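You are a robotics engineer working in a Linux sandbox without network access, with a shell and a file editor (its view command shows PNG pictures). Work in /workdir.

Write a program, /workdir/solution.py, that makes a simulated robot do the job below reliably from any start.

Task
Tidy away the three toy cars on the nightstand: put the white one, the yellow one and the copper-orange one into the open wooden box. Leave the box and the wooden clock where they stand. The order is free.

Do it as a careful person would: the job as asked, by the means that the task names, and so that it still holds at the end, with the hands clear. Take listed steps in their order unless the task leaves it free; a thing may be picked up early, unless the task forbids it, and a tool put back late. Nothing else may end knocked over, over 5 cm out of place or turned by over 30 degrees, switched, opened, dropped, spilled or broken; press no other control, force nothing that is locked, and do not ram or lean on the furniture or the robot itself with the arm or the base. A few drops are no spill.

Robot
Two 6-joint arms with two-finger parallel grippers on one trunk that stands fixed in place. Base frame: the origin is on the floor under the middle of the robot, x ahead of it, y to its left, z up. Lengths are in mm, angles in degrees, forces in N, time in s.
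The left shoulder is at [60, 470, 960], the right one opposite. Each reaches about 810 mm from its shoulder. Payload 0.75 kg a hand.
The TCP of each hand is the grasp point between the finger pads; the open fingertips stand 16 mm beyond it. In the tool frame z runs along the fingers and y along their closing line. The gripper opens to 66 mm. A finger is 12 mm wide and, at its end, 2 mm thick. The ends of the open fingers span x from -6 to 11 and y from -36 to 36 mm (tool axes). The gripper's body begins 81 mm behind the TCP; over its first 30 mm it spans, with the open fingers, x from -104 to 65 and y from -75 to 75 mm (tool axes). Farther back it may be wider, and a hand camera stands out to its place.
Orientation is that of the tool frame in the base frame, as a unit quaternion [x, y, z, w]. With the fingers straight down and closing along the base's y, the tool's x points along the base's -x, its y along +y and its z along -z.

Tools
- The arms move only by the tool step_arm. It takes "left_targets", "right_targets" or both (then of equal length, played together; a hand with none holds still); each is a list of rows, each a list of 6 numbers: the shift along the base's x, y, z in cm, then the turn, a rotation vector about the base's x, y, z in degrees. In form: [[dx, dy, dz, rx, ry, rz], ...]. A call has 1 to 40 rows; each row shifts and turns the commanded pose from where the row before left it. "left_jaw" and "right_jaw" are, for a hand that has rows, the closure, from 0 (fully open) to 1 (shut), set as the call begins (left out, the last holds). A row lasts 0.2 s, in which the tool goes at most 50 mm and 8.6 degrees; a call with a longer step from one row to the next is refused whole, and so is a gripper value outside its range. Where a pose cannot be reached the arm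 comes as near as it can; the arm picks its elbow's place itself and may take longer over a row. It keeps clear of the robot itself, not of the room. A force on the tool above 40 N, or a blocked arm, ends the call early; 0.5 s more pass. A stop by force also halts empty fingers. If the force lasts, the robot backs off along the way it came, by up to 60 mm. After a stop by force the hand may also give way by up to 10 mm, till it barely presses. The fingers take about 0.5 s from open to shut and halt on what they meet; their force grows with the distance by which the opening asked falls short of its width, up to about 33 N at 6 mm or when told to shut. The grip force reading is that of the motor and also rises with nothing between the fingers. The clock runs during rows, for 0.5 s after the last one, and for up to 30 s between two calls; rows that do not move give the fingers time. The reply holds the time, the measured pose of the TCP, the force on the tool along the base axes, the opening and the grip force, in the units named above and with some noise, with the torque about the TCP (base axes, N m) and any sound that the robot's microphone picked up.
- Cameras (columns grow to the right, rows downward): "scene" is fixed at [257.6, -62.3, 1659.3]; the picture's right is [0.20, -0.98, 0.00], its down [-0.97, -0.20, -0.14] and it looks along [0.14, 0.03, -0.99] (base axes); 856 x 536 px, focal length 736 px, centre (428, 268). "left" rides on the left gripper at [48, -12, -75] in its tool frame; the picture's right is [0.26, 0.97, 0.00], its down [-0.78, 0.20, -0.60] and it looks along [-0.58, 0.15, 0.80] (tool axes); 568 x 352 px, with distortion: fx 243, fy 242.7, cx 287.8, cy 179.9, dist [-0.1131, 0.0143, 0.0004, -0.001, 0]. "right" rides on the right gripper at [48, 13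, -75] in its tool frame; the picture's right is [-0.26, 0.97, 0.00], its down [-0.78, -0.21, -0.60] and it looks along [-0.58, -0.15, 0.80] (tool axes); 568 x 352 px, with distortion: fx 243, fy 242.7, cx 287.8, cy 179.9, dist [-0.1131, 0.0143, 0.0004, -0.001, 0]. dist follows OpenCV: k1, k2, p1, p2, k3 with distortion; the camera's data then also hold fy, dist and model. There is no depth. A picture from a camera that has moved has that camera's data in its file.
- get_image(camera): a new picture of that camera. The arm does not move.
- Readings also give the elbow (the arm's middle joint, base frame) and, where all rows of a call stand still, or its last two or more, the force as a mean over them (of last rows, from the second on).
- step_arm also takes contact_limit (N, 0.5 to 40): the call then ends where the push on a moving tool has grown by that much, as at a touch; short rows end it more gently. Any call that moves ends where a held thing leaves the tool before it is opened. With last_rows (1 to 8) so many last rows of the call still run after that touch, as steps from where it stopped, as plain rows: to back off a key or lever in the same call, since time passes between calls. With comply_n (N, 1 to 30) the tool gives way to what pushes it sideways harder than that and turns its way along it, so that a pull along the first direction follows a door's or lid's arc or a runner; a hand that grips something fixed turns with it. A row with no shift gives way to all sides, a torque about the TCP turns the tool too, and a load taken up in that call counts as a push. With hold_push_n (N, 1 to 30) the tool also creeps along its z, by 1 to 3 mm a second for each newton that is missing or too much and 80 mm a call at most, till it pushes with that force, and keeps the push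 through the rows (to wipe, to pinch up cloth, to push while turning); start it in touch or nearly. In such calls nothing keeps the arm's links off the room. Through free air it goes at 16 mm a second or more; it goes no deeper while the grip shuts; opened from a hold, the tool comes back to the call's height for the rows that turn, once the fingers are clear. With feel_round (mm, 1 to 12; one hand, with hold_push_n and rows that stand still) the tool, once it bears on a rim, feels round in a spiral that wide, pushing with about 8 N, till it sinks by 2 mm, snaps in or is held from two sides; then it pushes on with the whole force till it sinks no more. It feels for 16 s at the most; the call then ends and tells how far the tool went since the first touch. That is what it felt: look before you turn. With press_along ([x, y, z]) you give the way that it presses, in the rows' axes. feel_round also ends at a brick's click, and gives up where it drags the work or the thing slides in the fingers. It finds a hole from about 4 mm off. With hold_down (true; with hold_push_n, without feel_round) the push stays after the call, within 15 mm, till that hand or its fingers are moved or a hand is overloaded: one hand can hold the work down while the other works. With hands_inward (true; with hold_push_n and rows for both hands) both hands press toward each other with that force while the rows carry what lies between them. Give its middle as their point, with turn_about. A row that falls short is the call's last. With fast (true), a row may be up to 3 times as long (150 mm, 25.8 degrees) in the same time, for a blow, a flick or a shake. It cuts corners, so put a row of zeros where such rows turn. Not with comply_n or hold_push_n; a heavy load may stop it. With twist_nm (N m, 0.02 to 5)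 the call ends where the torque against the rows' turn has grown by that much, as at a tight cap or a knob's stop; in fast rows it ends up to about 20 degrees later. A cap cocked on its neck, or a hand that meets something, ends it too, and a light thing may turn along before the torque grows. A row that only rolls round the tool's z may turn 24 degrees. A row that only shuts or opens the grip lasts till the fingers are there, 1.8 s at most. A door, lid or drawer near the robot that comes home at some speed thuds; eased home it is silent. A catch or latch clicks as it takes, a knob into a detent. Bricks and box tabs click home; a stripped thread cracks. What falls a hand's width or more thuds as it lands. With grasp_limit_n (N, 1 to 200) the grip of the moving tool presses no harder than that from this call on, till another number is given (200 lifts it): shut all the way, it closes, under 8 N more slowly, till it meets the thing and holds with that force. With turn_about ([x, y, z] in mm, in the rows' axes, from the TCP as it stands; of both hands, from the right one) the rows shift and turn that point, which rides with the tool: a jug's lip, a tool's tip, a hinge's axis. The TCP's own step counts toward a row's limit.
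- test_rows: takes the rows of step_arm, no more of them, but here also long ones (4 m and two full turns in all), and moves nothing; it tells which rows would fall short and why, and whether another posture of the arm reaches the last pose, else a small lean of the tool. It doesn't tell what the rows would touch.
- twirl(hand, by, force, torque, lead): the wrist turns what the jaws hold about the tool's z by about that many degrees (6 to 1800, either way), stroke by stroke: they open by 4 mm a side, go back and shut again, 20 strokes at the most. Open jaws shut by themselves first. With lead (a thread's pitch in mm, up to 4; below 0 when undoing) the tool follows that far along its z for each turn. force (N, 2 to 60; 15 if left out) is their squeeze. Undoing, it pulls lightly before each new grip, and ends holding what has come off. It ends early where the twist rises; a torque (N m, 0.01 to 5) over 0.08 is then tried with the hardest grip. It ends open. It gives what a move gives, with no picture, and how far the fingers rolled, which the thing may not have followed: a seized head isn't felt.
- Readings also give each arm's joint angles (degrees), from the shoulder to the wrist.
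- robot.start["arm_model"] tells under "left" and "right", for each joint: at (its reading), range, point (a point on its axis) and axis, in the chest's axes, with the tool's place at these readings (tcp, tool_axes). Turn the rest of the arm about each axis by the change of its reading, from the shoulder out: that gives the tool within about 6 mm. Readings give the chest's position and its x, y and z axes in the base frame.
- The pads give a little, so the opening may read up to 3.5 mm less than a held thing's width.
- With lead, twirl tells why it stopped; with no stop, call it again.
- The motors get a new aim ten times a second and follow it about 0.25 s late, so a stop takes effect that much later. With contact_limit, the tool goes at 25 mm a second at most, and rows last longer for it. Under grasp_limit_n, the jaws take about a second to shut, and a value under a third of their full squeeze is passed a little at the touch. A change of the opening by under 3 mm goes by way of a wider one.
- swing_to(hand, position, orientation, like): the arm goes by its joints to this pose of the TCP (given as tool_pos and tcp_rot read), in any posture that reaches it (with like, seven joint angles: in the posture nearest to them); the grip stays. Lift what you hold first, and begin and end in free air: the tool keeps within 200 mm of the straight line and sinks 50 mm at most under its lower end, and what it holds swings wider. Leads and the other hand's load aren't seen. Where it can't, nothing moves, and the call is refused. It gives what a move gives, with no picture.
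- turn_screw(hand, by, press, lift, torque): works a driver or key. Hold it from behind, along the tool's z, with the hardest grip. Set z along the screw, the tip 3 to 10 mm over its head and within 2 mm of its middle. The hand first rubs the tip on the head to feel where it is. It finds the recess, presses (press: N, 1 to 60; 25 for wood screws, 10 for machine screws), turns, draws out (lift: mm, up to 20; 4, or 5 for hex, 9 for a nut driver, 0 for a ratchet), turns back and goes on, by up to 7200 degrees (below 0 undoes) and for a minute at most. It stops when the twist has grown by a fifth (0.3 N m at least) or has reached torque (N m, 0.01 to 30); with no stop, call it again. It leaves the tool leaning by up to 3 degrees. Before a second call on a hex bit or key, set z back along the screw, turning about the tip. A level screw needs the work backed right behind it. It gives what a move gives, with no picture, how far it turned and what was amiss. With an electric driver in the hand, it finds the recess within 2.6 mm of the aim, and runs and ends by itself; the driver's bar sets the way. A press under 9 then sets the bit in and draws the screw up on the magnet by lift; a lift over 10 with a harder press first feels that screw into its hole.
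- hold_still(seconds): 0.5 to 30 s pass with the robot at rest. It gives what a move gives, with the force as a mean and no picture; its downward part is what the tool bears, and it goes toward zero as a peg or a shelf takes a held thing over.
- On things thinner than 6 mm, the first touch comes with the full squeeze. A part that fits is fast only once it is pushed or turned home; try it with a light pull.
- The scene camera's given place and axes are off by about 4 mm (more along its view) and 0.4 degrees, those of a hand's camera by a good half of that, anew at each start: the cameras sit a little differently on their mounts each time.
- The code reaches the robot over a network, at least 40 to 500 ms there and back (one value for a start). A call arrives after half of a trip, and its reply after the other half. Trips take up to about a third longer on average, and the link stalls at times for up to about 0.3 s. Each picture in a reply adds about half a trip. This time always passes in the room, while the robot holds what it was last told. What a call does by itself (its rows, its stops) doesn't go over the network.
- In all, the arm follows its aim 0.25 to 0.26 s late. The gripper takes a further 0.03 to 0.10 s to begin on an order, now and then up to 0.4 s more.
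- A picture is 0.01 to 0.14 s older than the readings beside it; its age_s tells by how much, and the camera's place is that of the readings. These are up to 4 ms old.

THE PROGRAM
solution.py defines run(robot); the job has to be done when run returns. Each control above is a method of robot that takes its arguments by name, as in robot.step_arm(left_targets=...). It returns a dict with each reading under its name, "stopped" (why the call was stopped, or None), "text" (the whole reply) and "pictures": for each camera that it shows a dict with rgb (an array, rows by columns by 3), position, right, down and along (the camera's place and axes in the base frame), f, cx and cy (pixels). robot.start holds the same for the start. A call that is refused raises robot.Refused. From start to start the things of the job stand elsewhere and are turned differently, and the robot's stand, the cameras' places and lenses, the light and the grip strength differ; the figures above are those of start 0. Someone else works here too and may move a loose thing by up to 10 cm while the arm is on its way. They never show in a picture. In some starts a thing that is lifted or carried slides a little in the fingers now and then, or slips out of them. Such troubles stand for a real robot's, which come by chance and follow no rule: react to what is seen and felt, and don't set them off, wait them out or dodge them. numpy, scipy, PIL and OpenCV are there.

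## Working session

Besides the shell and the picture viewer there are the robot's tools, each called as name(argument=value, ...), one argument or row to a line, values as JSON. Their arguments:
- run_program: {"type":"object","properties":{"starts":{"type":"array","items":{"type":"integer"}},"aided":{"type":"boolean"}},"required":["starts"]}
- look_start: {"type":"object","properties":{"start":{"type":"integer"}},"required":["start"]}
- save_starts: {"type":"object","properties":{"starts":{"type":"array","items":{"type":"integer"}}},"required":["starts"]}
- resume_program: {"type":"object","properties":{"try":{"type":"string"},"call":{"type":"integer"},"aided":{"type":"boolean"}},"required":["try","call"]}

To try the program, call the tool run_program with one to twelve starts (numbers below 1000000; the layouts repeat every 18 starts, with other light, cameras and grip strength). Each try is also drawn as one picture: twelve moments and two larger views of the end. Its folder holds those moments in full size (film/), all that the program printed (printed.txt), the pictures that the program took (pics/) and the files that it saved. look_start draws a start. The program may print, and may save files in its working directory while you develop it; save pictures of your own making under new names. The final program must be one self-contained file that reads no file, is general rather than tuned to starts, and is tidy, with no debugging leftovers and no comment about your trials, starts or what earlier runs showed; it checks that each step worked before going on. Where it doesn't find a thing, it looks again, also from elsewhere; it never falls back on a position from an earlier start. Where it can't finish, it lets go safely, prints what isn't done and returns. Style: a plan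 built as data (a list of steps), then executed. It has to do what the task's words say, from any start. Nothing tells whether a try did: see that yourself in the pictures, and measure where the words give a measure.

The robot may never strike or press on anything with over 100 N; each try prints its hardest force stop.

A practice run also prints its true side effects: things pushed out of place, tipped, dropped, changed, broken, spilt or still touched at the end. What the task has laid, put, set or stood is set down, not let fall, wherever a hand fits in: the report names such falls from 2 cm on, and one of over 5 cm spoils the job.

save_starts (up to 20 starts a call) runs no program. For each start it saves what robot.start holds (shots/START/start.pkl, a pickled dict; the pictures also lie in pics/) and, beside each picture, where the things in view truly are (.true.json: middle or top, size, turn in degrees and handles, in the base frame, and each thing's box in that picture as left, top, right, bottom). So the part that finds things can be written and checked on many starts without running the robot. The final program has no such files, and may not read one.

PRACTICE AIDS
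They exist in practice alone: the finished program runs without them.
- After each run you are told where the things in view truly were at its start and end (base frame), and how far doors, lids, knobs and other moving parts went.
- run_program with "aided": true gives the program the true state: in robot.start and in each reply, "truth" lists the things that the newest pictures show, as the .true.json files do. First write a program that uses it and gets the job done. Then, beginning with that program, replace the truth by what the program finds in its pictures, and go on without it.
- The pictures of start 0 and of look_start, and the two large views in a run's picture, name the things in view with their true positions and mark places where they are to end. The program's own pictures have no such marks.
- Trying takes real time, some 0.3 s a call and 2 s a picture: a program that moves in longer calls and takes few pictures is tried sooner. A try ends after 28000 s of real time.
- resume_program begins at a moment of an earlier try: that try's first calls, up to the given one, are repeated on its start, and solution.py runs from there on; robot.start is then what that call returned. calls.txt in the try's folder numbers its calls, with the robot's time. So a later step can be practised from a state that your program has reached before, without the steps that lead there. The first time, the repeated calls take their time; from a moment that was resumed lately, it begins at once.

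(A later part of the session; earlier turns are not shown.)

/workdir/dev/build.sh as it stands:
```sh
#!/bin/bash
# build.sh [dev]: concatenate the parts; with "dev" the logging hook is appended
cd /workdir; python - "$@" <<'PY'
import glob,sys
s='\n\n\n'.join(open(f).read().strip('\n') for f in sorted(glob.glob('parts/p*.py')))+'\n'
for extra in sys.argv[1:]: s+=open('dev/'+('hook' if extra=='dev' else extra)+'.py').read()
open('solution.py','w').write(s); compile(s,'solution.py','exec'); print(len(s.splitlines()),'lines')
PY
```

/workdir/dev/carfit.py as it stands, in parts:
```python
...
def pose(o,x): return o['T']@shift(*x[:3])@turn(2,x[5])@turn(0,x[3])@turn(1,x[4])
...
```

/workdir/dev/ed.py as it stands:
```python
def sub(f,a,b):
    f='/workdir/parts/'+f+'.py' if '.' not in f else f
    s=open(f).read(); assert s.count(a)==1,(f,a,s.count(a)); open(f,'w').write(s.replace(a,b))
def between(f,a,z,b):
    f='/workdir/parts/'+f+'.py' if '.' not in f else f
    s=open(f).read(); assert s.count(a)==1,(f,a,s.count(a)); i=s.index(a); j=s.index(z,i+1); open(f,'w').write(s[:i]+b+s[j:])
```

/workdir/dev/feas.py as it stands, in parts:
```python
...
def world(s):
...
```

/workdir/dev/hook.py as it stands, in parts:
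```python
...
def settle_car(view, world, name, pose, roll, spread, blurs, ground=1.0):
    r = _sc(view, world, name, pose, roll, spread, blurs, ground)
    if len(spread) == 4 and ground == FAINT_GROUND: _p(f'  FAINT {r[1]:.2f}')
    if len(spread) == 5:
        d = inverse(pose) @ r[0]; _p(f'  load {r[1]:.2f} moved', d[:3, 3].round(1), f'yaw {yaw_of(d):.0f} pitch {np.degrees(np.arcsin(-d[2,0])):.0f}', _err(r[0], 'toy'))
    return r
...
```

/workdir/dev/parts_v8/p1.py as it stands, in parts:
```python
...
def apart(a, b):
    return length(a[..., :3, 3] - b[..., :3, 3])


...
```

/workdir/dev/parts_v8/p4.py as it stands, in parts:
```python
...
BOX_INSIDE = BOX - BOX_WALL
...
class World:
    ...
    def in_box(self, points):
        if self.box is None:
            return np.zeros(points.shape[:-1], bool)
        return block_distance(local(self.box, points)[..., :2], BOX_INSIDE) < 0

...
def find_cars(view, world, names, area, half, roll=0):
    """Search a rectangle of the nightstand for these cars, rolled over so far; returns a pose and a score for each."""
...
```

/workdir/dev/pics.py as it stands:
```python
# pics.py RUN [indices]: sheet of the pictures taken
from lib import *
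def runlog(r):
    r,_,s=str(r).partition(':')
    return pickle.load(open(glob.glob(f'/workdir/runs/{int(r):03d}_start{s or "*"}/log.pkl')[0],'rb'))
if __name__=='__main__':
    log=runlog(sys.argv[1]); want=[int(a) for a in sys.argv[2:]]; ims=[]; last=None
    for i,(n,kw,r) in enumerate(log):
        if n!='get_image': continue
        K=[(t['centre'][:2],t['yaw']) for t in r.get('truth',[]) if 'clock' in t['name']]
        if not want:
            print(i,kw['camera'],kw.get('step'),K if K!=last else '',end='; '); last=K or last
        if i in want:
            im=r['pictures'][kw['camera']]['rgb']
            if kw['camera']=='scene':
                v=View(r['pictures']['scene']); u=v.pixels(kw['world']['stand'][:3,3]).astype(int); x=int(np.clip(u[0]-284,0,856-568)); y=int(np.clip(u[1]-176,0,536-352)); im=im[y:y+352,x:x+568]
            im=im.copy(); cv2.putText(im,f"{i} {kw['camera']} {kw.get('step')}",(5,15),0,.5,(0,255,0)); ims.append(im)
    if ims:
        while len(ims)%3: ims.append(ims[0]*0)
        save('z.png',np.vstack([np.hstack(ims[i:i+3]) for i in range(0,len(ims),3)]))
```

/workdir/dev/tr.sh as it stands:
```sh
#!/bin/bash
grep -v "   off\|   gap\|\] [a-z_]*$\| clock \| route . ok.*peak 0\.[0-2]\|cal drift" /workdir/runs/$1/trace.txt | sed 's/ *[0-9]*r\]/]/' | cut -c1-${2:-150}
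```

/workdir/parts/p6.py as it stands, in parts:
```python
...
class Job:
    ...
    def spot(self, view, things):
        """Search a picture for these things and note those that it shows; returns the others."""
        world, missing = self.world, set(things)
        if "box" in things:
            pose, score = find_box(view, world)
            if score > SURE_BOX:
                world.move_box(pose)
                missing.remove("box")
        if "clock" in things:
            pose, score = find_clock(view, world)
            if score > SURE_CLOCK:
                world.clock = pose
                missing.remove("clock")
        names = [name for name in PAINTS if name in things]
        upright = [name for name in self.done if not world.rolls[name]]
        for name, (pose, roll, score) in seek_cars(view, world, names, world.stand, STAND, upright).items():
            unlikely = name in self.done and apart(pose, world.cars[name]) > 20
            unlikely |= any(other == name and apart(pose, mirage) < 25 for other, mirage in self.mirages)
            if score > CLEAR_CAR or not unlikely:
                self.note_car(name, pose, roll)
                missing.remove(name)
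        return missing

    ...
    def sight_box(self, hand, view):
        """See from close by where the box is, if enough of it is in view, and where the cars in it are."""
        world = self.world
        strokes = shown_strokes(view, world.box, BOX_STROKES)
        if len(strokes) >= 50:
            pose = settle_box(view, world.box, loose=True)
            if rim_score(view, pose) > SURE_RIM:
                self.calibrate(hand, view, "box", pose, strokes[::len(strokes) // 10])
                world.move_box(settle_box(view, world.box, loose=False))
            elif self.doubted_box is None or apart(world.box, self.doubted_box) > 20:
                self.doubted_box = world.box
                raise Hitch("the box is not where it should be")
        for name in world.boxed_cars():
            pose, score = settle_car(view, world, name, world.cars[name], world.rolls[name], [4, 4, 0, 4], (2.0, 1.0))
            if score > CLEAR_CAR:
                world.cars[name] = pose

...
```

```bash
cd /workdir/dev && python - <<'E'
from ed import *
sub('p6',"pose, score = settle_car(view, world, name, world.cars[name], world.rolls[name], [4, 4, 0, 4], (2.0, 1.0))","pose, score = find_cars(view, world, [name], world.box, BOX_INSIDE, world.rolls[name])[name]")
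sub('p6',"unlikely = name in self.done and apart(pose, world.cars[name]) > 20","unlikely = name in self.done and not world.in_box(pose[:3, 3])")
E
for s in 97 99 102 103; do ./tr.sh 020_start$s 170 | grep  "MOVE\|PRINT\|PLACED\|STOP\|touch\|shut"; python tgaps.py 20:$s | grep BOX; done
```

```text
[  7   17s] MOVE white right cost 0.58 skew 0 roll 0 tilt -25->-30 grip (354,-81,708|-71) rest (532,-80,709|165) BOX
[ 22   81s]    touch True z 709.4 2.6/8 2.5/9 1.3/10 0.2/16 -0.4/-4 -0.3/-2
[ 23   83s]    shut 0.0 -> 26.2 [0.2 0.  0.8]
[ 27   91s] PRINT Trouble: the box is not where it should be
[ 43  114s]    touch True z 710.2 2.9/5 3.3/7 1.3/7 3.6/7 3.5/8 1.6/8 0.2/12 -0.4/-6 0.0/-6 -0.2/-7
[ 50  131s] MOVE white right cost 0.57 skew 5 roll 0 tilt -30->-33 grip (355,-79,708|-67) rest (485,-112,709|165) BOX
[ 69  196s]    touch True z 709.3 3.8/7 2.9/8 2.5/9 1.7/8 0.2/14 -0.1/-7 0.0/-7 -0.3/-8 -0.2/-9
[ 70  197s]    shut 0.0 -> 26.5 [0.1 0.  0.4]
[ 86  230s]    touch True z 720.9 3.0/7 3.4/7 3.5/8 2.8/8 3.2/8 1.5/10 0.1/9 -0.5/-3
[ 91  239s]   PLACED wanted [-1. 57.] error [-1.6 -2.5] yaw 0
[ 95  250s] MOVE yellow right cost 0.54 skew -5 roll 0 tilt -20->-32 grip (519,-305,708|11) rest (500,-50,709|169) BOX
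[110  296s]    touch True z 713.5 3.4/8 3.2/8 0.2/7 0.2/15 -0.3/-3 -0.2/-4
[121  306s]    touch True z 713.5 1.4/6 4.0/8 0.2/11 0.1/15 -0.2/-5 0.0/-7 0.0/-8 -0.1/-12 -0.3/-12
[122  308s]    shut 0.0 -> 26.6 [0.1 0.  0.5]
[142  345s]    touch True z 726.5 3.7/8 3.7/8 2.3/8 3.0/9 1.0/10 0.1/11 0.2/-2 -0.2/-7 0.0/-10 0.1/-9 -0.6/-10
[150  365s] MOVE copper left cost 0.46 skew 0 roll 0 tilt -20->-20 grip (517,61,708|-60) rest (323,-87,701|100) relay
[168  411s]    touch True z 710.9 2.4/7 2.7/3 3.3/6 1.1/10 0.0/12 -0.2/-5 -0.2/-8 -0.1/-6 -0.2/-8
[169  413s]    shut 0.0 -> 26.4 [-1.   1.  -0.1]
[180  429s]    touch True z 714.3 3.0/6 4.0/6 2.5/7 0.2/9 -4.3/1
[187  444s] MOVE copper right cost 0.29 skew -0 roll 0 tilt -30->-33 grip (324,-85,708|-78) rest (487,-94,709|168) BOX
[200  488s]    touch True z 711.2 2.8/8 1.2/13 0.1/16 -2.2/0
[201  490s]    shut 0.0 -> 26.5 [0.5 1.4 1.5]
[222  524s]    touch True z 724.8 3.0/7 3.7/8 2.7/7 1.7/9 -0.4/8 0.3/-7 0.0/-6 0.0/-9 0.0/-6 -0.2/-9 -0.4/-11 -0.2/-13 -1.5/-13
[227  534s]   PLACED wanted [-13.  -7.] error [ 0.8 -6.1] yaw 1
[231  550s] MOVE None
[231  550s] PRINT All three cars are in the box.
   BOX MOVED 20:97 11 reach [-49.  29.   0.] 0.0
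   BOX MOVED 20:97 15 grip [ 2. -1.  0.] 0.0
   BOX MOVED 20:97 25 carry [ 4. -1.  0.] 1.0
[  7   19s] MOVE white left cost 0.54 skew 0 roll 0 tilt -25->-26 grip (257,366,708|-141) rest (396,223,709|-157) BOX
[ 23   68s]    touch True z 708.6 3.2/10 2.0/9 3.3/13 0.1/27 -0.1/-7 -0.2/-9 -0.1/-12 -0.7/-13
[ 24   69s]    shut 0.0 -> 26.7 [0.3 0.5 0.6]
[ 41  103s]    touch True z 722.4 2.8/7 3.5/6 3.0/8 0.6/11 0.2/15 -0.2/-2 -0.2/-5 -0.1/-6 -0.1/-8
[ 45  110s]   PLACED wanted [22. 44.] error [ 4.  -1.4] yaw -1
[ 50  126s] MOVE copper left cost 0.58 skew -5 roll 0 tilt -25->-31 grip (408,414,708|27) rest (416,180,709|-180) BOX
[ 66  175s]    touch True z 711.0 3.1/8 4.0/9 1.0/17 -0.3/-4 -0.1/-7 -0.5/-9
[ 67  177s]    shut 0.0 -> 27.2 [-0.6  0.2  0. ]
[ 84  207s]    touch True z 723.1 3.2/8 2.1/8 3.4/8 1.8/11 0.4/12 0.0/-8 -0.3/-10 -0.1/-10 0.0/-13 -0.9/-12
[ 88  214s]   PLACED wanted [-23.  36.] error [-3.  -3.6] yaw 9
[ 93  235s] MOVE yellow left cost 1.81 skew -20 roll -10 tilt 30->39 grip (580,80,712|-166) rest (472,237,709|39) BOX
[100  274s] PRINT Trouble: the left hand has no good grip on the yellow car
[107  295s] MOVE yellow left cost 2.20 skew -25 roll 10 tilt -30->-30 grip (580,80,712|9) rest (335,402,701|100) relay
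[130  356s]    touch True z 719.2 3.6/8 0.9/9 -0.2/12 -0.5/13 -0.2/14 -0.5/17 -0.3/-4 0.0/-5 -0.1/-7 -0.1/-8
[131  358s]    shut 0.0 -> 18.5 [ 0.2 -0.4  2.6]
[149  392s]    touch True z 719.8 2.4/9 2.5/8 2.5/9 3.6/8 1.4/12 0.9/21 -0.7/-3
[156  406s] MOVE yellow left cost 0.29 skew -5 roll 0 tilt 30->37 grip (324,408,708|97) rest (485,231,709|36) BOX
[172  450s]    touch True z 712.1 2.8/9 2.8/11 0.3/22 -0.1/-6 -0.1/-9 -0.1/-10 -1.1/-13
[173  452s]    shut 0.0 -> 26.4 [ 0.3 -0.2  1. ]
[188  485s]    touch True z 725.1 3.2/7 1.8/7 1.1/10 0.3/12 -0.3/-5 -0.1/-6 -0.2/-8
[195  503s] MOVE None
[195  503s] PRINT All three cars are in the box.
   BOX MOVED 20:99 124 grip [ 2. -1.  0.] 0.0
   BOX MOVED 20:99 126 grip [2. 0. 0.] -1.0
[  8   21s] MOVE yellow right cost 0.57 skew 0 roll 0 tilt -20->-21 grip (460,-307,708|-33) rest (405,-94,709|148) BOX
[ 26   84s]    touch True z 710.4 3.4/7 3.1/7 1.7/10 0.2/17 -0.1/-1 -0.1/-5 -0.1/-8 -0.9/-11
[ 27   86s]    shut 0.0 -> 26.5 [-0.8  0.4  0.2]
[ 41  120s]    touch True z 723.9 3.4/6 3.5/7 2.0/7 0.4/9 -0.2/-4 -0.3/-6
[ 50  145s] MOVE white left cost 0.79 skew 0 roll 0 tilt 0->0 grip (387,83,707|166) rest (314,43,701|-40) relay
[ 65  193s]    touch True z 709.2 3.8/6 2.7/5 3.8/6 0.9/7 0.1/14 -1.0/-3
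[ 66  195s]    shut 0.0 -> 26.7 [ 0.2 -0.5  0.3]
[ 81  218s]    touch True z 709.6 3.9/5 3.0/5 2.7/6 2.7/7 0.1/10 0.1/12 -0.4/-5 -0.1/-7 -0.2/-8
[ 88  233s] MOVE white right cost 0.66 skew 0 roll 0 tilt 0->0 grip (317,40,707|139) rest (393,-406,701|60) relay
[104  286s]    touch True z 713.4 3.8/5 3.3/7 0.0/11 0.1/15 0.1/-4 -0.3/-5 -0.3/-6
[105  288s]    shut 0.0 -> 26.4 [-0.2 -0.8  0.7]
[121  319s]    touch True z 711.7 2.7/6 2.6/7 2.5/6 3.2/10 0.5/16 -0.2/-4 -0.1/-7 -0.3/-9
[127  331s] MOVE white right cost 0.57 skew 0 roll 0 tilt 25->26 grip (391,-414,708|-120) rest (453,-55,709|27) BOX
[140  376s]    touch True z 712.3 2.9/8 3.4/7 0.8/21 0.0/-3 -0.4/-9 -0.3/-11
[141  378s]    shut 0.0 -> 26.6 [0.7 0.1 0.7]
[158  419s]    touch True z 726.2 2.2/6 3.5/7 3.2/8 0.6/9 0.1/12 -0.1/-3 -0.3/-7 -0.2/-8
[166  441s] MOVE copper left cost 0.91 skew -5 roll -5 tilt 10->10 grip (489,55,710|-157) rest (314,43,701|-40) relay
[182  491s]    touch True z 711.8 2.9/6 3.1/6 0.2/4 2.3/9 -0.1/-5 -0.2/-5 -0.2/-4 -0.6/-7
[183  493s]    shut 0.0 -> 27.1 [-0.1 -0.3  0.5]
[197  518s]    touch True z 712.0 1.9/6 3.0/5 1.1/5 3.2/6 0.7/10 0.4/12 -0.2/-3 -0.3/-6
[204  533s] MOVE copper right cost 0.62 skew 0 roll 0 tilt 0->0 grip (316,38,707|139) rest (393,-406,701|60) relay
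[218  574s]    touch True z 713.1 2.9/6 4.0/6 0.2/9 0.1/12 -1.1/-2
[219  575s]    shut 0.0 -> 26.5 [0.5 0.1 0.6]
[235  606s]    touch True z 711.5 2.9/5 2.5/6 2.7/7 3.2/8 0.6/16 -0.1/-6 -0.2/-8 -0.7/-11
[241  618s] MOVE copper right cost 0.31 skew 0 roll 0 tilt 35->37 grip (394,-412,708|-121) rest (505,-104,709|-27) BOX
[257  666s]    touch True z 713.2 3.1/9 2.6/8 2.2/17 0.2/29 -0.2/-2 -0.1/-9 -0.2/-10 -1.2/-12
[258  668s]    shut 0.0 -> 26.6 [ 1.4 -0.6  0.7]
[277  711s]    touch True z 724.6 2.6/7 2.9/6 3.4/7 1.5/8 0.4/10 0.0/-4 -0.2/-6 -0.2/-6 -0.6/-9
[293  784s] MOVE None
[293  784s] PRINT All three cars are in the box.
[  8   20s] MOVE yellow right cost 0.48 skew 0 roll 0 tilt -20->-25 grip (489,-437,708|76) rest (426,-63,709|-174) BOX
[ 12   58s] PRINT Trouble: the yellow car is not where it should be
[ 17   72s] MOVE white right cost 0.75 skew 0 roll 5 tilt 5->16 grip (333,36,710|123) rest (419,-99,709|-14) BOX
[ 35  126s]    touch True z 712.9 3.1/6 1.7/7 0.0/11 -0.3/15 0.0/-8 -0.1/-5 -0.4/-4 -0.1/-6
[ 36  128s]    shut 0.0 -> 27.0 [-1.1 -0.5  0.4]
[ 58  191s]    touch True z 729.7 3.2/6 2.9/6 2.1/6 0.6/8 -0.1/-6 -0.2/-6 -0.2/-7
[ 65  208s] MOVE yellow right cost 0.47 skew -5 roll 0 tilt 40->38 grip (517,-374,707|-110) rest (509,-106,709|-24) BOX
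[ 81  258s]    touch True z 712.9 3.3/9 1.5/11 0.3/16 -0.5/-5 -0.2/-8
[ 82  259s]    shut 0.0 -> 26.5 [-0.1  0.   0.2]
[102  299s]    touch True z 721.1 1.4/4 5.2/8 2.3/6 2.3/8 0.1/12 -0.2/-8 0.0/-9 0.1/-10 -0.1/-11 0.0/-12 -0.8/-12
[109  316s] MOVE copper left cost 0.65 skew -5 roll 0 tilt 15->10 grip (437,36,708|125) rest (323,32,701|-20) relay
[125  361s]    touch True z 710.9 4.0/6 1.5/5 2.9/7 0.0/12 -0.2/16 -0.3/-3 -0.1/-6 -0.2/-5
[126  363s]    shut 0.0 -> 26.8 [ 0.3 -0.4  0.4]
[142  383s]    touch True z 713.0 4.0/6 2.9/7 3.0/5 1.9/5 3.5/7 0.6/8 0.1/12 -0.4/-2 -0.1/-4 -0.3/-7
[149  396s] MOVE copper right cost 0.45 skew 0 roll 0 tilt 10->18 grip (321,29,708|161) rest (423,-63,709|35) BOX
[164  442s]    touch True z 712.1 4.2/6 1.5/9 0.2/8 0.1/13 0.1/18 -0.9/-1
[165  443s]    shut 0.0 -> 26.5 [0.7 0.7 1.6]
[185  483s]    touch True z 725.0 3.5/6 1.1/6 3.9/6 2.9/7 0.2/9 0.1/12 0.0/-6 0.2/-4 -0.5/-7 -0.2/-7 -0.1/-8
[190  492s]   PLACED wanted [22. 36.] error [ 3.2 -3.1] yaw -1
[194  507s] MOVE None
[194  507s] PRINT All three cars are in the box.
   BOX MOVED 20:103 186 let_go [1. 4. 0.] -1.0
```

```bash
cd /workdir/dev && rm -rf parts_v8 && cp -r ../parts parts_v8 && ./build.sh dev
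```

```text
1845 lines
```

run_program(
  starts=[104,105,106,107,108,109,110,111,112,113,114,115],
  aided=true,
)

```text
start 104: the program ran to its end; ended at 490 s after 182 calls; force stops 0; side effects: none; picture: runs/021_start104/film.png
truly, at the start (base frame, mm): toy car middle [486.0, -4.0, 703.0], turned 90.0 degrees; wooden box middle [333.0, -225.0, 724.0], turned -171.0 degrees; toy car middle [514.0, -141.0, 703.0], turned -36.0 degrees; toy car middle [482.0, -426.0, 703.0], turned 10.0 degrees; cage pendant middle [470.0, -130.0, 1248.0], turned -90.0 degrees; wooden clock middle [616.0, -405.0, 791.0], turned -90.0 degrees; front wheel middle [486.0, 17.0, 697.0], turned to 0.0 degrees (shut 0.0, open 360.0); rear wheel middle [486.0, -25.0, 697.0], turned to 0.0 degrees (shut 0.0, open 360.0); rear wheel middle [461.0, -430.0, 697.0], turned to 0.0 degrees (shut 0.0, open 360.0); front wheel middle [503.0, -422.0, 697.0], turned to 0.0 degrees (shut 0.0, open 360.0); rear wheel middle [497.0, -129.0, 697.0], turned to -0.0 degrees (shut 0.0, open 360.0); front wheel middle [531.0, -153.0, 697.0], turned to -0.0 degrees (shut 0.0, open 360.0)
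truly, at the end (base frame, mm): toy car middle [331.0, -215.0, 711.0], turned -163.0 degrees; wooden box middle [333.0, -225.0, 724.0], turned -171.0 degrees; toy car middle [332.0, -273.0, 711.0], turned -98.0 degrees; toy car middle [326.0, -166.0, 711.0], turned -11.0 degrees; front wheel middle [329.0, -294.0, 705.0], turned to 15.1 degrees (shut 0.0, open 360.0); rear wheel middle [335.0, -252.0, 705.0], turned to -6.0 degrees (shut 0.0, open 360.0); front wheel middle [311.0, -221.0, 705.0], turned to 7.6 degrees (shut 0.0, open 360.0); wooden clock middle [616.0, -405.0, 791.0], turned -90.0 degrees; rear wheel middle [351.0, -209.0, 705.0], turned to -58.5 degrees (shut 0.0, open 360.0); front wheel middle [347.0, -170.0, 705.0], turned to -693.6 degrees (shut 0.0, open 360.0); rear wheel middle [306.0, -162.0, 705.0], turned to -741.4 degrees (shut 0.0, open 360.0); cage pendant middle [470.0, -130.0, 1248.0], turned -90.0 degrees
truly, parts that move: front wheel turns from 0 (shut) to 360 (open) degrees: 0 at the start, 0 to 0 on the way, 0 at the end; rear wheel turns from 0 (shut) to 360 (open) degrees: 0 at the start, 0 to 0 on the way, 0 at the end; rear wheel turns from 0 (shut) to 360 (open) degrees: 0 at the start, 0 to 0 on the way, 0 at the end; front wheel turns from 0 (shut) to 360 (open) degrees: 0 at the start, 0 to 0 on the way, 0 at the end; rear wheel turns from 0 (shut) to 360 (open) degrees: -0 at the start, -0 to -0 on the way, -0 at the end; front wheel turns from 0 (shut) to 360 (open) degrees: -0 at the start, -0 to -0 on the way, -0 at the end; rear wheel turns from 0 (shut) to 360 (open) degrees: 0 at the start, -741.4 to 0 on the way, -741.4 at the end; front wheel turns from 0 (shut) to 360 (open) degrees: 0 at the start, -710.9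 to 0 on the way, -693.6 at the end
Trouble: the yellow car is not where it should be
All three cars are in the box.

start 105: the program ran to its end; ended at 454 s after 170 calls; force stops 0; side effects: none; picture: runs/021_start105/film.png
truly, at the start (base frame, mm): toy car middle [378.0, 67.0, 703.0], turned 30.0 degrees; wooden box middle [425.0, -86.0, 724.0], turned 112.0 degrees; toy car middle [541.0, 58.0, 703.0], turned -8.0 degrees; toy car middle [522.0, -266.0, 703.0], turned -172.0 degrees; wooden clock middle [616.0, -312.0, 791.0], turned -90.0 degrees; front wheel middle [501.0, -269.0, 697.0], turned to 0.0 degrees (shut 0.0, open 360.0); rear wheel middle [543.0, -263.0, 697.0], turned to 0.0 degrees (shut 0.0, open 360.0); rear wheel middle [360.0, 56.0, 697.0], turned to 0.0 degrees (shut 0.0, open 360.0); front wheel middle [396.0, 78.0, 697.0], turned to 0.0 degrees (shut 0.0, open 360.0); cage pendant middle [470.0, -130.0, 1248.0], turned -90.0 degrees; rear wheel middle [520.0, 61.0, 697.0], turned to -0.0 degrees (shut 0.0, open 360.0); front wheel middle [562.0, 55.0, 697.0], turned to -0.0 degrees (shut 0.0, open 360.0)
truly, at the end (base frame, mm): toy car middle [381.0, -107.0, 711.0], turned 114.0 degrees; wooden box middle [425.0, -86.0, 724.0], turned 112.0 degrees; toy car middle [422.0, -101.0, 711.0], turned -88.0 degrees; toy car middle [494.0, -84.0, 711.0], turned 170.0 degrees; wooden clock middle [616.0, -312.0, 791.0], turned -90.0 degrees
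truly, parts that move: front wheel turns from 0 (shut) to 360 (open) degrees: 0 at the start, 0 to 0 on the way, 0 at the end; rear wheel turns from 0 (shut) to 360 (open) degrees: 0 at the start, 0 to 0 on the way, 0 at the end; rear wheel turns from 0 (shut) to 360 (open) degrees: 0 at the start, 0 to 0 on the way, 0 at the end; front wheel turns from 0 (shut) to 360 (open) degrees: 0 at the start, 0 to 0 on the way, 0 at the end; rear wheel turns from 0 (shut) to 360 (open) degrees: -0 at the start, -0 to -0 on the way, -0 at the end; front wheel turns from 0 (shut) to 360 (open) degrees: -0 at the start, -0 to -0 on the way, -0 at the end; top nightstand drawer slides from 0 (shut) to 250 (open) mm: -0 at the start, -0 to -0 on the way, -0 at the end; middle nightstand drawer slides from 0 (shut) to 250 (open) mm: 0 at the start, 0 to 0 on the way, 0 at the end
Trouble: the yellow car is not where it should be
All three cars are in the box.

start 106: the program ran to its end; ended at 443 s after 157 calls; force stops 0; side effects: none; picture: runs/021_start106/film.png
truly, at the start (base frame, mm): toy car middle [361.0, 68.0, 703.0], turned -122.0 degrees; wooden box middle [424.0, -164.0, 724.0], turned 5.0 degrees; toy car middle [498.0, 45.0, 703.0], turned 6.0 degrees; toy car middle [455.0, -346.0, 703.0], turned -41.0 degrees; cage pendant middle [470.0, -130.0, 1248.0], turned -90.0 degrees; front wheel middle [350.0, 50.0, 697.0], turned to 0.0 degrees (shut 0.0, open 360.0); rear wheel middle [372.0, 86.0, 697.0], turned to 0.0 degrees (shut 0.0, open 360.0); rear wheel middle [477.0, 43.0, 697.0], turned to -0.0 degrees (shut 0.0, open 360.0); front wheel middle [519.0, 47.0, 697.0], turned to -0.0 degrees (shut 0.0, open 360.0)
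truly, at the end (base frame, mm): toy car middle [420.0, -112.0, 711.0], turned -172.0 degrees; wooden box middle [424.0, -164.0, 724.0], turned 5.0 degrees; toy car middle [420.0, -175.0, 711.0], turned 1.0 degrees; toy car middle [444.0, -222.0, 711.0], turned -2.0 degrees; wooden clock middle [575.0, -372.0, 791.0], turned -90.0 degrees; front wheel middle [465.0, -222.0, 705.0], turned to 29.0 degrees (shut 0.0, open 360.0); rear wheel middle [399.0, -176.0, 705.0], turned to -742.6 degrees (shut 0.0, open 360.0); front wheel middle [441.0, -175.0, 705.0], turned to -696.5 degrees (shut 0.0, open 360.0); cage pendant middle [470.0, -130.0, 1248.0], turned -90.0 degrees; front wheel middle [399.0, -115.0, 705.0], turned to 4.8 degrees (shut 0.0, open 360.0)
truly, parts that move: front wheel turns from 0 (shut) to 360 (open) degrees: 0 at the start, 0 to 0 on the way, 0 at the end; rear wheel turns from 0 (shut) to 360 (open) degrees: 0 at the start, 0 to 0 on the way, 0 at the end; rear wheel turns from 0 (shut) to 360 (open) degrees: -0 at the start, -0 to -0 on the way, -0 at the end; front wheel turns from 0 (shut) to 360 (open) degrees: -0 at the start, -0 to -0 on the way, -0 at the end; rear wheel turns from 0 (shut) to 360 (open) degrees: 0 at the start, -742.6 to 0 on the way, -742.6 at the end; front wheel turns from 0 (shut) to 360 (open) degrees: 0 at the start, 0 to 29 on the way, 29 at the end; top nightstand drawer slides from 0 (shut) to 250 (open) mm: -0 at the start, -0 to -0 on the way, -0 at the end; middle nightstand drawer slides from 0 (shut) to 250 (open) mm: 0 at the start, 0 to 0 on the way, 0 at the end
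Trouble: the copper car is not where it should be
All three cars are in the box.

start 107: the program ran to its end; ended at 481 s after 189 calls; force stops 0; side effects: none; picture: runs/021_start107/film.png
truly, at the start (base frame, mm): toy car middle [339.0, 64.0, 703.0], turned 25.0 degrees; wooden box middle [374.0, -148.0, 724.0], turned -76.0 degrees; toy car middle [430.0, 44.0, 703.0], turned 63.0 degrees; toy car middle [445.0, -299.0, 703.0], turned 47.0 degrees; front wheel middle [358.0, 73.0, 697.0], turned to 0.0 degrees (shut 0.0, open 360.0); rear wheel middle [320.0, 55.0, 697.0], turned to 0.0 degrees (shut 0.0, open 360.0); front wheel middle [440.0, 63.0, 697.0], turned to -0.0 degrees (shut 0.0, open 360.0); rear wheel middle [420.0, 25.0, 697.0], turned to -0.0 degrees (shut 0.0, open 360.0); cage pendant middle [470.0, -130.0, 1248.0], turned -90.0 degrees; rear wheel middle [431.0, -314.0, 697.0], turned to 0.0 degrees (shut 0.0, open 360.0); front wheel middle [459.0, -284.0, 697.0], turned to 0.0 degrees (shut 0.0, open 360.0); wooden clock middle [561.0, -372.0, 791.0], turned -90.0 degrees
truly, at the end (base frame, mm): toy car middle [372.0, -143.0, 711.0], turned 99.0 degrees; wooden box middle [374.0, -148.0, 724.0], turned -76.0 degrees; toy car middle [320.0, -161.0, 711.0], turned -79.0 degrees; toy car middle [419.0, -124.0, 711.0], turned 98.0 degrees; wooden clock middle [561.0, -372.0, 791.0], turned -90.0 degrees
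truly, parts that move: front wheel turns from 0 (shut) to 360 (open) degrees: 0 at the start, 0 to 0 on the way, 0 at the end; rear wheel turns from 0 (shut) to 360 (open) degrees: 0 at the start, 0 to 0 on the way, 0 at the end; front wheel turns from 0 (shut) to 360 (open) degrees: -0 at the start, -0 to -0 on the way, -0 at the end; rear wheel turns from 0 (shut) to 360 (open) degrees: -0 at the start, -0 to -0 on the way, -0 at the end; rear wheel turns from 0 (shut) to 360 (open) degrees: 0 at the start, 0 to 0 on the way, 0 at the end; front wheel turns from 0 (shut) to 360 (open) degrees: 0 at the start, 0 to 0 on the way, 0 at the end; top nightstand drawer slides from 0 (shut) to 250 (open) mm: -0 at the start, -0 to -0 on the way, -0 at the end; middle nightstand drawer slides from 0 (shut) to 250 (open) mm: 0 at the start, 0 to 0 on the way, 0 at the end
Trouble: the yellow car is not where it should be
Trouble: the copper car is not where it should be
All three cars are in the box.

start 108: the program ran to its end; ended at 396 s after 169 calls; force stops 0; side effects: none; picture: runs/021_start108/film.png
truly, at the start (base frame, mm): toy car middle [396.0, 11.0, 703.0], turned -129.0 degrees; wooden box middle [441.0, -136.0, 724.0], turned 80.0 degrees; toy car middle [485.0, 61.0, 703.0], turned 144.0 degrees; toy car middle [486.0, -292.0, 703.0], turned -104.0 degrees; cage pendant middle [520.0, -130.0, 1248.0], turned -90.0 degrees; wooden clock middle [603.0, -372.0, 791.0], turned -90.0 degrees; front wheel middle [481.0, -312.0, 697.0], turned to 0.0 degrees (shut 0.0, open 360.0); rear wheel middle [491.0, -272.0, 697.0], turned to 0.0 degrees (shut 0.0, open 360.0); front wheel middle [383.0, -5.0, 697.0], turned to 0.0 degrees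 (shut 0.0, open 360.0); rear wheel middle [409.0, 27.0, 697.0], turned to 0.0 degrees (shut 0.0, open 360.0); front wheel middle [468.0, 73.0, 697.0], turned to -0.0 degrees (shut 0.0, open 360.0); rear wheel middle [502.0, 49.0, 697.0], turned to -0.0 degrees (shut 0.0, open 360.0)
truly, at the end (base frame, mm): toy car middle [437.0, -119.0, 711.0], turned -91.0 degrees; wooden box middle [441.0, -136.0, 724.0], turned 80.0 degrees; toy car middle [495.0, -156.0, 711.0], turned -41.0 degrees; toy car middle [385.0, -122.0, 711.0], turned -82.0 degrees; wooden clock middle [603.0, -372.0, 791.0], turned -90.0 degrees; front wheel middle [388.0, -143.0, 705.0], turned to 1.6 degrees (shut 0.0, open 360.0); front wheel middle [437.0, -140.0, 705.0], turned to 2.2 degrees (shut 0.0, open 360.0); front wheel middle [511.0, -170.0, 705.0], turned to 18.9 degrees (shut 0.0, open 360.0); rear wheel middle [382.0, -101.0, 705.0], turned to -37.8 degrees (shut 0.0, open 360.0); rear wheel middle [479.0, -142.0, 705.0], turned to 10.4 degrees (shut 0.0, open 360.0); cage pendant middle [520.0, -130.0, 1248.0], turned -90.0 degrees; rear wheel middle [438.0, -98.0, 705.0], turned to -10.3 degrees (shut 0.0, open 360.0)
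truly, parts that move: front wheel turns from 0 (shut) to 360 (open) degrees: 0 at the start, 0 to 0 on the way, 0 at the end; rear wheel turns from 0 (shut) to 360 (open) degrees: 0 at the start, 0 to 0 on the way, 0 at the end; front wheel turns from 0 (shut) to 360 (open) degrees: 0 at the start, 0 to 0 on the way, 0 at the end; rear wheel turns from 0 (shut) to 360 (open) degrees: 0 at the start, 0 to 0 on the way, 0 at the end; front wheel turns from 0 (shut) to 360 (open) degrees: -0 at the start, -0 to -0 on the way, -0 at the end; rear wheel turns from 0 (shut) to 360 (open) degrees: -0 at the start, -0 to -0 on the way, -0 at the end; front wheel turns from 0 (shut) to 360 (open) degrees: 0 at the start, 0 to 0 on the way, 0 at the end; rear wheel turns from 0 (shut) to 360 (open) degrees: 0 at the start, 0 to 5.3 on the way, 5.3 at the end
All three cars are in the box.

start 109: the program ran to its end; ended at 1246 s after 342 calls; force stops 0; side effects: car white on the floor; picture: runs/021_start109/film.png
truly, at the start (base frame, mm): toy car middle [353.0, -10.0, 703.0], turned -10.0 degrees; wooden box middle [370.0, -206.0, 724.0], turned 19.0 degrees; toy car middle [444.0, 5.0, 703.0], turned -77.0 degrees; toy car middle [337.0, -470.0, 703.0], turned 93.0 degrees; rear wheel middle [332.0, -6.0, 697.0], turned to 0.0 degrees (shut 0.0, open 360.0); front wheel middle [374.0, -14.0, 697.0], turned to 0.0 degrees (shut 0.0, open 360.0); cage pendant middle [470.0, -180.0, 1248.0], turned -90.0 degrees; front wheel middle [449.0, -16.0, 697.0], turned to -0.0 degrees (shut 0.0, open 360.0); rear wheel middle [439.0, 25.0, 697.0], turned to -0.0 degrees (shut 0.0, open 360.0); wooden clock middle [616.0, -393.0, 791.0], turned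 -90.0 degrees; front wheel middle [336.0, -449.0, 697.0], turned to 0.0 degrees (shut 0.0, open 360.0); rear wheel middle [338.0, -491.0, 697.0], turned to 0.0 degrees (shut 0.0, open 360.0)
truly, at the end (base frame, mm): toy car middle [436.0, 364.0, 8.0], turned 49.0 degrees; wooden box middle [370.0, -206.0, 724.0], turned 19.0 degrees; toy car middle [363.0, -157.0, 711.0], turned 20.0 degrees; toy car middle [382.0, -256.0, 711.0], turned 21.0 degrees; rear wheel middle [363.0, -264.0, 705.0], turned to 36.7 degrees (shut 0.0, open 360.0); wooden clock middle [616.0, -393.0, 791.0], turned -90.0 degrees; moose cushion middle [340.0, 557.0, 562.0]; front wheel middle [402.0, -249.0, 705.0], turned to 43.6 degrees (shut 0.0, open 360.0)
truly, parts that move: rear wheel turns from 0 (shut) to 360 (open) degrees: 0 at the start, 0 to 0 on the way, 0 at the end; front wheel turns from 0 (shut) to 360 (open) degrees: 0 at the start, 0 to 0 on the way, 0 at the end; front wheel turns from 0 (shut) to 360 (open) degrees: -0 at the start, -0 to -0 on the way, -0 at the end; rear wheel turns from 0 (shut) to 360 (open) degrees: -0 at the start, -0 to -0 on the way, -0 at the end; front wheel turns from 0 (shut) to 360 (open) degrees: 0 at the start, 0 to 0 on the way, 0 at the end; rear wheel turns from 0 (shut) to 360 (open) degrees: 0 at the start, 0 to 0 on the way, 0 at the end; front wheel turns from 0 (shut) to 360 (open) degrees: 0 at the start, 0 to 78.1 on the way, 43.6 at the end; rear wheel turns from 0 (shut) to 360 (open) degrees: 0 at the start, 0 to 36.7 on the way, 36.7 at the end
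Trouble: the white car slipped out of the fingers
Not done. Cars not seen in the box: white.

start 110: the program ran to its end; ended at 366 s after 153 calls; force stops 0; side effects: none; picture: runs/021_start110/film.png
truly, at the start (base frame, mm): toy car middle [353.0, 71.0, 703.0], turned -166.0 degrees; wooden box middle [403.0, -182.0, 724.0], turned -73.0 degrees; toy car middle [411.0, 5.0, 703.0], turned 24.0 degrees; toy car middle [356.0, -424.0, 703.0], turned -27.0 degrees; front wheel middle [333.0, 66.0, 697.0], turned to 0.0 degrees (shut 0.0, open 360.0); rear wheel middle [392.0, -4.0, 697.0], turned to -0.0 degrees (shut 0.0, open 360.0); rear wheel middle [373.0, 76.0, 697.0], turned to 0.0 degrees (shut 0.0, open 360.0); cage pendant middle [470.0, -130.0, 1248.0], turned -90.0 degrees; front wheel middle [430.0, 13.0, 697.0], turned to -0.0 degrees (shut 0.0, open 360.0); wooden clock middle [554.0, -372.0, 791.0], turned -90.0 degrees; front wheel middle [375.0, -434.0, 697.0], turned to 0.0 degrees (shut 0.0, open 360.0); rear wheel middle [337.0, -415.0, 697.0], turned to 0.0 degrees (shut 0.0, open 360.0)
truly, at the end (base frame, mm): toy car middle [455.0, -158.0, 711.0], turned -78.0 degrees; wooden box middle [403.0, -182.0, 724.0], turned -73.0 degrees; toy car middle [349.0, -193.0, 711.0], turned 115.0 degrees; toy car middle [404.0, -185.0, 711.0], turned -83.0 degrees; wooden clock middle [554.0, -372.0, 791.0], turned -90.0 degrees; rear wheel middle [358.0, -212.0, 705.0], turned to 7.4 degrees (shut 0.0, open 360.0); front wheel middle [340.0, -173.0, 705.0], turned to 9.9 degrees (shut 0.0, open 360.0); front wheel middle [460.0, -178.0, 705.0], turned to 316.4 degrees (shut 0.0, open 360.0); cage pendant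 middle [470.0, -130.0, 1248.0], turned -90.0 degrees; rear wheel middle [451.0, -137.0, 705.0], turned to 275.3 degrees (shut 0.0, open 360.0)
truly, parts that move: front wheel turns from 0 (shut) to 360 (open) degrees: 0 at the start, 0 to 0 on the way, 0 at the end; rear wheel turns from 0 (shut) to 360 (open) degrees: -0 at the start, -0 to -0 on the way, -0 at the end; rear wheel turns from 0 (shut) to 360 (open) degrees: 0 at the start, 0 to 0 on the way, 0 at the end; front wheel turns from 0 (shut) to 360 (open) degrees: -0 at the start, -0 to -0 on the way, -0 at the end; front wheel turns from 0 (shut) to 360 (open) degrees: 0 at the start, 0 to 0 on the way, 0 at the end; rear wheel turns from 0 (shut) to 360 (open) degrees: 0 at the start, 0 to 0 on the way, 0 at the end; top nightstand drawer slides from 0 (shut) to 250 (open) mm: -0 at the start, -0 to -0 on the way, -0 at the end; middle nightstand drawer slides from 0 (shut) to 250 (open) mm: 0 at the start, 0 to 0 on the way, 0 at the end
Trouble: the white car is not where it should be
All three cars are in the box.

start 111: the program ran to its end; ended at 510 s after 197 calls; force stops 0; side effects: none; picture: runs/021_start111/film.png
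truly, at the start (base frame, mm): toy car middle [420.0, -7.0, 703.0], turned 172.0 degrees; wooden box middle [388.0, -157.0, 724.0], turned -102.0 degrees; toy car middle [430.0, 48.0, 703.0], turned 12.0 degrees; toy car middle [472.0, -368.0, 703.0], turned 113.0 degrees; cage pendant middle [470.0, -130.0, 1248.0], turned -90.0 degrees; wooden clock middle [570.0, -372.0, 791.0], turned -90.0 degrees; front wheel middle [464.0, -349.0, 697.0], turned to 0.0 degrees (shut 0.0, open 360.0); rear wheel middle [480.0, -387.0, 697.0], turned to 0.0 degrees (shut 0.0, open 360.0); front wheel middle [399.0, -4.0, 697.0], turned to 0.0 degrees (shut 0.0, open 360.0); rear wheel middle [409.0, 43.0, 697.0], turned to -0.0 degrees (shut 0.0, open 360.0); rear wheel middle [441.0, -10.0, 697.0], turned to 0.0 degrees (shut 0.0, open 360.0); front wheel middle [451.0, 53.0, 697.0], turned to -0.0 degrees (shut 0.0, open 360.0)
truly, at the end (base frame, mm): toy car middle [425.0, -161.0, 711.0], turned -111.0 degrees; wooden box middle [388.0, -157.0, 724.0], turned -102.0 degrees; toy car middle [330.0, -131.0, 711.0], turned 76.0 degrees; toy car middle [377.0, -145.0, 711.0], turned 82.0 degrees; wooden clock middle [570.0, -372.0, 791.0], turned -90.0 degrees; front wheel middle [418.0, -180.0, 705.0], turned to 5.5 degrees (shut 0.0, open 360.0); rear wheel middle [374.0, -166.0, 705.0], turned to 740.4 degrees (shut 0.0, open 360.0); rear wheel middle [325.0, -151.0, 705.0], turned to 11.1 degrees (shut 0.0, open 360.0); rear wheel middle [432.0, -141.0, 705.0], turned to -16.2 degrees (shut 0.0, open 360.0); front wheel middle [380.0, -125.0, 705.0], turned to 764.9 degrees (shut 0.0, open 360.0); front wheel middle [335.0, -110.0, 705.0], turned to -0.5 degrees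 (shut 0.0, open 360.0); cage pendant middle [470.0, -130.0, 1248.0], turned -90.0 degrees
truly, parts that move: front wheel turns from 0 (shut) to 360 (open) degrees: 0 at the start, 0 to 0 on the way, 0 at the end; rear wheel turns from 0 (shut) to 360 (open) degrees: 0 at the start, 0 to 0 on the way, 0 at the end; front wheel turns from 0 (shut) to 360 (open) degrees: 0 at the start, 0 to 0 on the way, 0 at the end; rear wheel turns from 0 (shut) to 360 (open) degrees: -0 at the start, -0 to -0 on the way, -0 at the end; rear wheel turns from 0 (shut) to 360 (open) degrees: 0 at the start, 0 to 0 on the way, 0 at the end; front wheel turns from 0 (shut) to 360 (open) degrees: -0 at the start, -0 to -0 on the way, -0 at the end; front wheel turns from 0 (shut) to 360 (open) degrees: 0 at the start, 0 to 765.1 on the way, 765.1 at the end; rear wheel turns from 0 (shut) to 360 (open) degrees: 0 at the start, 0 to 749.1 on the way, 740.6 at the end
Trouble: the yellow car is not where it should be
All three cars are in the box.

start 112: the program ran to its end; ended at 445 s after 180 calls; force stops 0; side effects: none; picture: runs/021_start112/film.png
truly, at the start (base frame, mm): toy car middle [314.0, -33.0, 703.0], turned 154.0 degrees; wooden box middle [497.0, -205.0, 724.0], turned 81.0 degrees; toy car middle [492.0, 70.0, 703.0], turned -175.0 degrees; toy car middle [361.0, -384.0, 703.0], turned -79.0 degrees; cage pendant middle [470.0, -130.0, 1248.0], turned -90.0 degrees; wooden clock middle [616.0, -401.0, 791.0], turned -90.0 degrees; front wheel middle [295.0, -24.0, 697.0], turned to 0.0 degrees (shut 0.0, open 360.0); rear wheel middle [333.0, -42.0, 697.0], turned to 0.0 degrees (shut 0.0, open 360.0); front wheel middle [471.0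, 68.0, 697.0], turned to -0.0 degrees (shut 0.0, open 360.0); rear wheel middle [513.0, 72.0, 697.0], turned to -0.0 degrees (shut 0.0, open 360.0); rear wheel middle [357.0, -363.0, 697.0], turned to 0.0 degrees (shut 0.0, open 360.0); front wheel middle [365.0, -405.0, 697.0], turned to 0.0 degrees (shut 0.0, open 360.0)
truly, at the end (base frame, mm): toy car middle [451.0, -184.0, 711.0], turned -96.0 degrees; wooden box middle [497.0, -205.0, 724.0], turned 81.0 degrees; toy car middle [498.0, -194.0, 711.0], turned -106.0 degrees; toy car middle [544.0, -208.0, 711.0], turned -100.0 degrees; wooden clock middle [616.0, -401.0, 791.0], turned -90.0 degrees; front wheel middle [448.0, -205.0, 705.0], turned to -2.8 degrees (shut 0.0, open 360.0); front wheel middle [492.0, -214.0, 705.0], turned to 5.0 degrees (shut 0.0, open 360.0); front wheel middle [540.0, -229.0, 705.0], turned to -637.1 degrees (shut 0.0, open 360.0); rear wheel middle [504.0, -173.0, 705.0], turned to -37.0 degrees (shut 0.0, open 360.0); cage pendant middle [470.0, -130.0, 1248.0], turned -90.0 degrees
truly, parts that move: front wheel turns from 0 (shut) to 360 (open) degrees: 0 at the start, 0 to 0 on the way, 0 at the end; rear wheel turns from 0 (shut) to 360 (open) degrees: 0 at the start, 0 to 0 on the way, 0 at the end; front wheel turns from 0 (shut) to 360 (open) degrees: -0 at the start, -0 to -0 on the way, -0 at the end; rear wheel turns from 0 (shut) to 360 (open) degrees: -0 at the start, -0 to -0 on the way, -0 at the end; rear wheel turns from 0 (shut) to 360 (open) degrees: 0 at the start, 0 to 0 on the way, 0 at the end; front wheel turns from 0 (shut) to 360 (open) degrees: 0 at the start, 0 to 0 on the way, 0 at the end; rear wheel turns from 0 (shut) to 360 (open)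 degrees: 0 at the start, -650.6 to 0 on the way, -37 at the end; front wheel turns from 0 (shut) to 360 (open) degrees: 0 at the start, -637.1 to 0 on the way, -2.8 at the end
Trouble: the yellow car is not where it should be
All three cars are in the box.

start 113: the program ran to its end; ended at 690 s after 231 calls; force stops 0; side effects: none; picture: runs/021_start113/film.png
truly, at the start (base frame, mm): toy car middle [300.0, 39.0, 703.0], turned -136.0 degrees; wooden box middle [414.0, -141.0, 724.0], turned 95.0 degrees; toy car middle [466.0, 46.0, 703.0], turned -56.0 degrees; toy car middle [437.0, -394.0, 703.0], turned 36.0 degrees; cage pendant middle [470.0, -130.0, 1248.0], turned -90.0 degrees; rear wheel middle [420.0, -406.0, 697.0], turned to 0.0 degrees (shut 0.0, open 360.0); front wheel middle [454.0, -382.0, 697.0], turned to 0.0 degrees (shut 0.0, open 360.0); wooden clock middle [616.0, -327.0, 791.0], turned -90.0 degrees; front wheel middle [285.0, 24.0, 697.0], turned to 0.0 degrees (shut 0.0, open 360.0); rear wheel middle [315.0, 54.0, 697.0], turned to 0.0 degrees (shut 0.0, open 360.0); rear wheel middle [454.0, 63.0, 697.0], turned to -0.0 degrees (shut 0.0, open 360.0); front wheel middle [478.0, 29.0, 697.0], turned to -0.0 degrees (shut 0.0, open 360.0)
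truly, at the end (base frame, mm): toy car middle [410.0, -132.0, 711.0], turned -89.0 degrees; wooden box middle [414.0, -141.0, 724.0], turned 95.0 degrees; toy car middle [473.0, -130.0, 711.0], turned -162.0 degrees; toy car middle [358.0, -131.0, 711.0], turned 98.0 degrees; wooden clock middle [616.0, -327.0, 791.0], turned -90.0 degrees
truly, parts that move: rear wheel turns from 0 (shut) to 360 (open) degrees: 0 at the start, 0 to 0 on the way, 0 at the end; front wheel turns from 0 (shut) to 360 (open) degrees: 0 at the start, 0 to 0 on the way, 0 at the end; front wheel turns from 0 (shut) to 360 (open) degrees: 0 at the start, 0 to 0 on the way, 0 at the end; rear wheel turns from 0 (shut) to 360 (open) degrees: 0 at the start, 0 to 0 on the way, 0 at the end; rear wheel turns from 0 (shut) to 360 (open) degrees: -0 at the start, -0 to -0 on the way, -0 at the end; front wheel turns from 0 (shut) to 360 (open) degrees: -0 at the start, -0 to -0 on the way, -0 at the end; rear wheel turns from 0 (shut) to 360 (open) degrees: 0 at the start, -37.1 to 0 on the way, -37.1 at the end; front wheel turns from 0 (shut) to 360 (open) degrees: 0 at the start, 0 to 21.3 on the way, 21.3 at the end
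All three cars are in the box.

start 114: the program ran to its end; ended at 527 s after 201 calls; force stops 0; side effects: none; picture: runs/021_start114/film.png
truly, at the start (base frame, mm): toy car middle [393.0, 9.0, 703.0], turned 48.0 degrees; wooden box middle [418.0, -136.0, 724.0], turned 104.0 degrees; toy car middle [516.0, 77.0, 703.0], turned -18.0 degrees; toy car middle [574.0, -287.0, 703.0], turned 99.0 degrees; cage pendant middle [520.0, -130.0, 1248.0], turned -90.0 degrees; front wheel middle [407.0, 24.0, 697.0], turned to 0.0 degrees (shut 0.0, open 360.0); rear wheel middle [379.0, -7.0, 697.0], turned to 0.0 degrees (shut 0.0, open 360.0); rear wheel middle [496.0, 83.0, 697.0], turned to -0.0 degrees (shut 0.0, open 360.0)
truly, at the end (base frame, mm): toy car middle [371.0, -156.0, 711.0], turned -55.0 degrees; wooden box middle [418.0, -136.0, 724.0], turned 104.0 degrees; toy car middle [420.0, -129.0, 711.0], turned 92.0 degrees; rear wheel middle [421.0, -150.0, 705.0], turned to -29.5 degrees (shut 0.0, open 360.0); wooden clock middle [666.0, -312.0, 791.0], turned -90.0 degrees
truly, parts that move: front wheel turns from 0 (shut) to 360 (open) degrees: 0 at the start, -1.4 to 16.3 on the way, 11.6 at the end; rear wheel turns from 0 (shut) to 360 (open) degrees: 0 at the start, 0 to 0 on the way, 0 at the end; rear wheel turns from 0 (shut) to 360 (open) degrees: -0 at the start, -0 to -0 on the way, 0 at the end; rear wheel turns from 0 (shut) to 360 (open) degrees: 0 at the start, -29.5 to 0 on the way, -29.5 at the end; top nightstand drawer slides from 0 (shut) to 250 (open) mm: -0 at the start, -0 to -0 on the way, -0 at the end; front wheel turns from 0 (shut) to 360 (open) degrees: 0 at the start, 0 to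 0 on the way, 0 at the end; front wheel turns from 0 (shut) to 360 (open) degrees: 0 at the start, 0 to 0 on the way, 0 at the end; rear wheel turns from 0 (shut) to 360 (open) degrees: 0 at the start, 0 to 0 on the way, 0 at the end
All three cars are in the box.

start 115: the program ran to its end; ended at 522 s after 209 calls; force stops 0; side effects: none; picture: runs/021_start115/film.png
truly, at the start (base frame, mm): toy car middle [354.0, -84.0, 703.0], turned 108.0 degrees; wooden box middle [514.0, -128.0, 724.0], turned -16.0 degrees; toy car middle [518.0, 57.0, 703.0], turned -61.0 degrees; toy car middle [521.0, -307.0, 703.0], turned -161.0 degrees; wooden clock middle [616.0, -340.0, 791.0], turned -90.0 degrees; front wheel middle [501.0, -314.0, 697.0], turned to 0.0 degrees (shut 0.0, open 360.0); rear wheel middle [541.0, -300.0, 697.0], turned to 0.0 degrees (shut 0.0, open 360.0); cage pendant middle [470.0, -130.0, 1248.0], turned -90.0 degrees; front wheel middle [347.0, -64.0, 697.0], turned to 0.0 degrees (shut 0.0, open 360.0); rear wheel middle [508.0, 75.0, 697.0], turned to -0.0 degrees (shut 0.0, open 360.0); rear wheel middle [361.0, -104.0, 697.0], turned to 0.0 degrees (shut 0.0, open 360.0); front wheel middle [528.0, 39.0, 697.0], turned to -0.0 degrees (shut 0.0, open 360.0)
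truly, at the end (base frame, mm): toy car middle [530.0, -140.0, 711.0], turned 165.0 degrees; wooden box middle [514.0, -128.0, 724.0], turned -16.0 degrees; toy car middle [514.0, -192.0, 711.0], turned -29.0 degrees; toy car middle [544.0, -85.0, 711.0], turned 178.0 degrees; wooden clock middle [616.0, -340.0, 791.0], turned -90.0 degrees; rear wheel middle [495.0, -182.0, 705.0], turned to 15.7 degrees (shut 0.0, open 360.0); front wheel middle [532.0, -202.0, 705.0], turned to 30.2 degrees (shut 0.0, open 360.0)
truly, parts that move: front wheel turns from 0 (shut) to 360 (open) degrees: 0 at the start, 0 to 0 on the way, 0 at the end; rear wheel turns from 0 (shut) to 360 (open) degrees: 0 at the start, 0 to 0 on the way, 0 at the end; front wheel turns from 0 (shut) to 360 (open) degrees: 0 at the start, 0 to 0 on the way, 0 at the end; rear wheel turns from 0 (shut) to 360 (open) degrees: -0 at the start, -0 to -0 on the way, -0 at the end; rear wheel turns from 0 (shut) to 360 (open) degrees: 0 at the start, 0 to 0 on the way, 0 at the end; front wheel turns from 0 (shut) to 360 (open) degrees: -0 at the start, -0 to -0 on the way, -0 at the end; front wheel turns from 0 (shut) to 360 (open) degrees: 0 at the start, 0 to 30.2 on the way, 30.2 at the end; rear wheel turns from 0 (shut) to 360 (open) degrees: 0 at the start, 0 to 15.7 on the way, 15.7 at the end
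All three cars are in the box.
```

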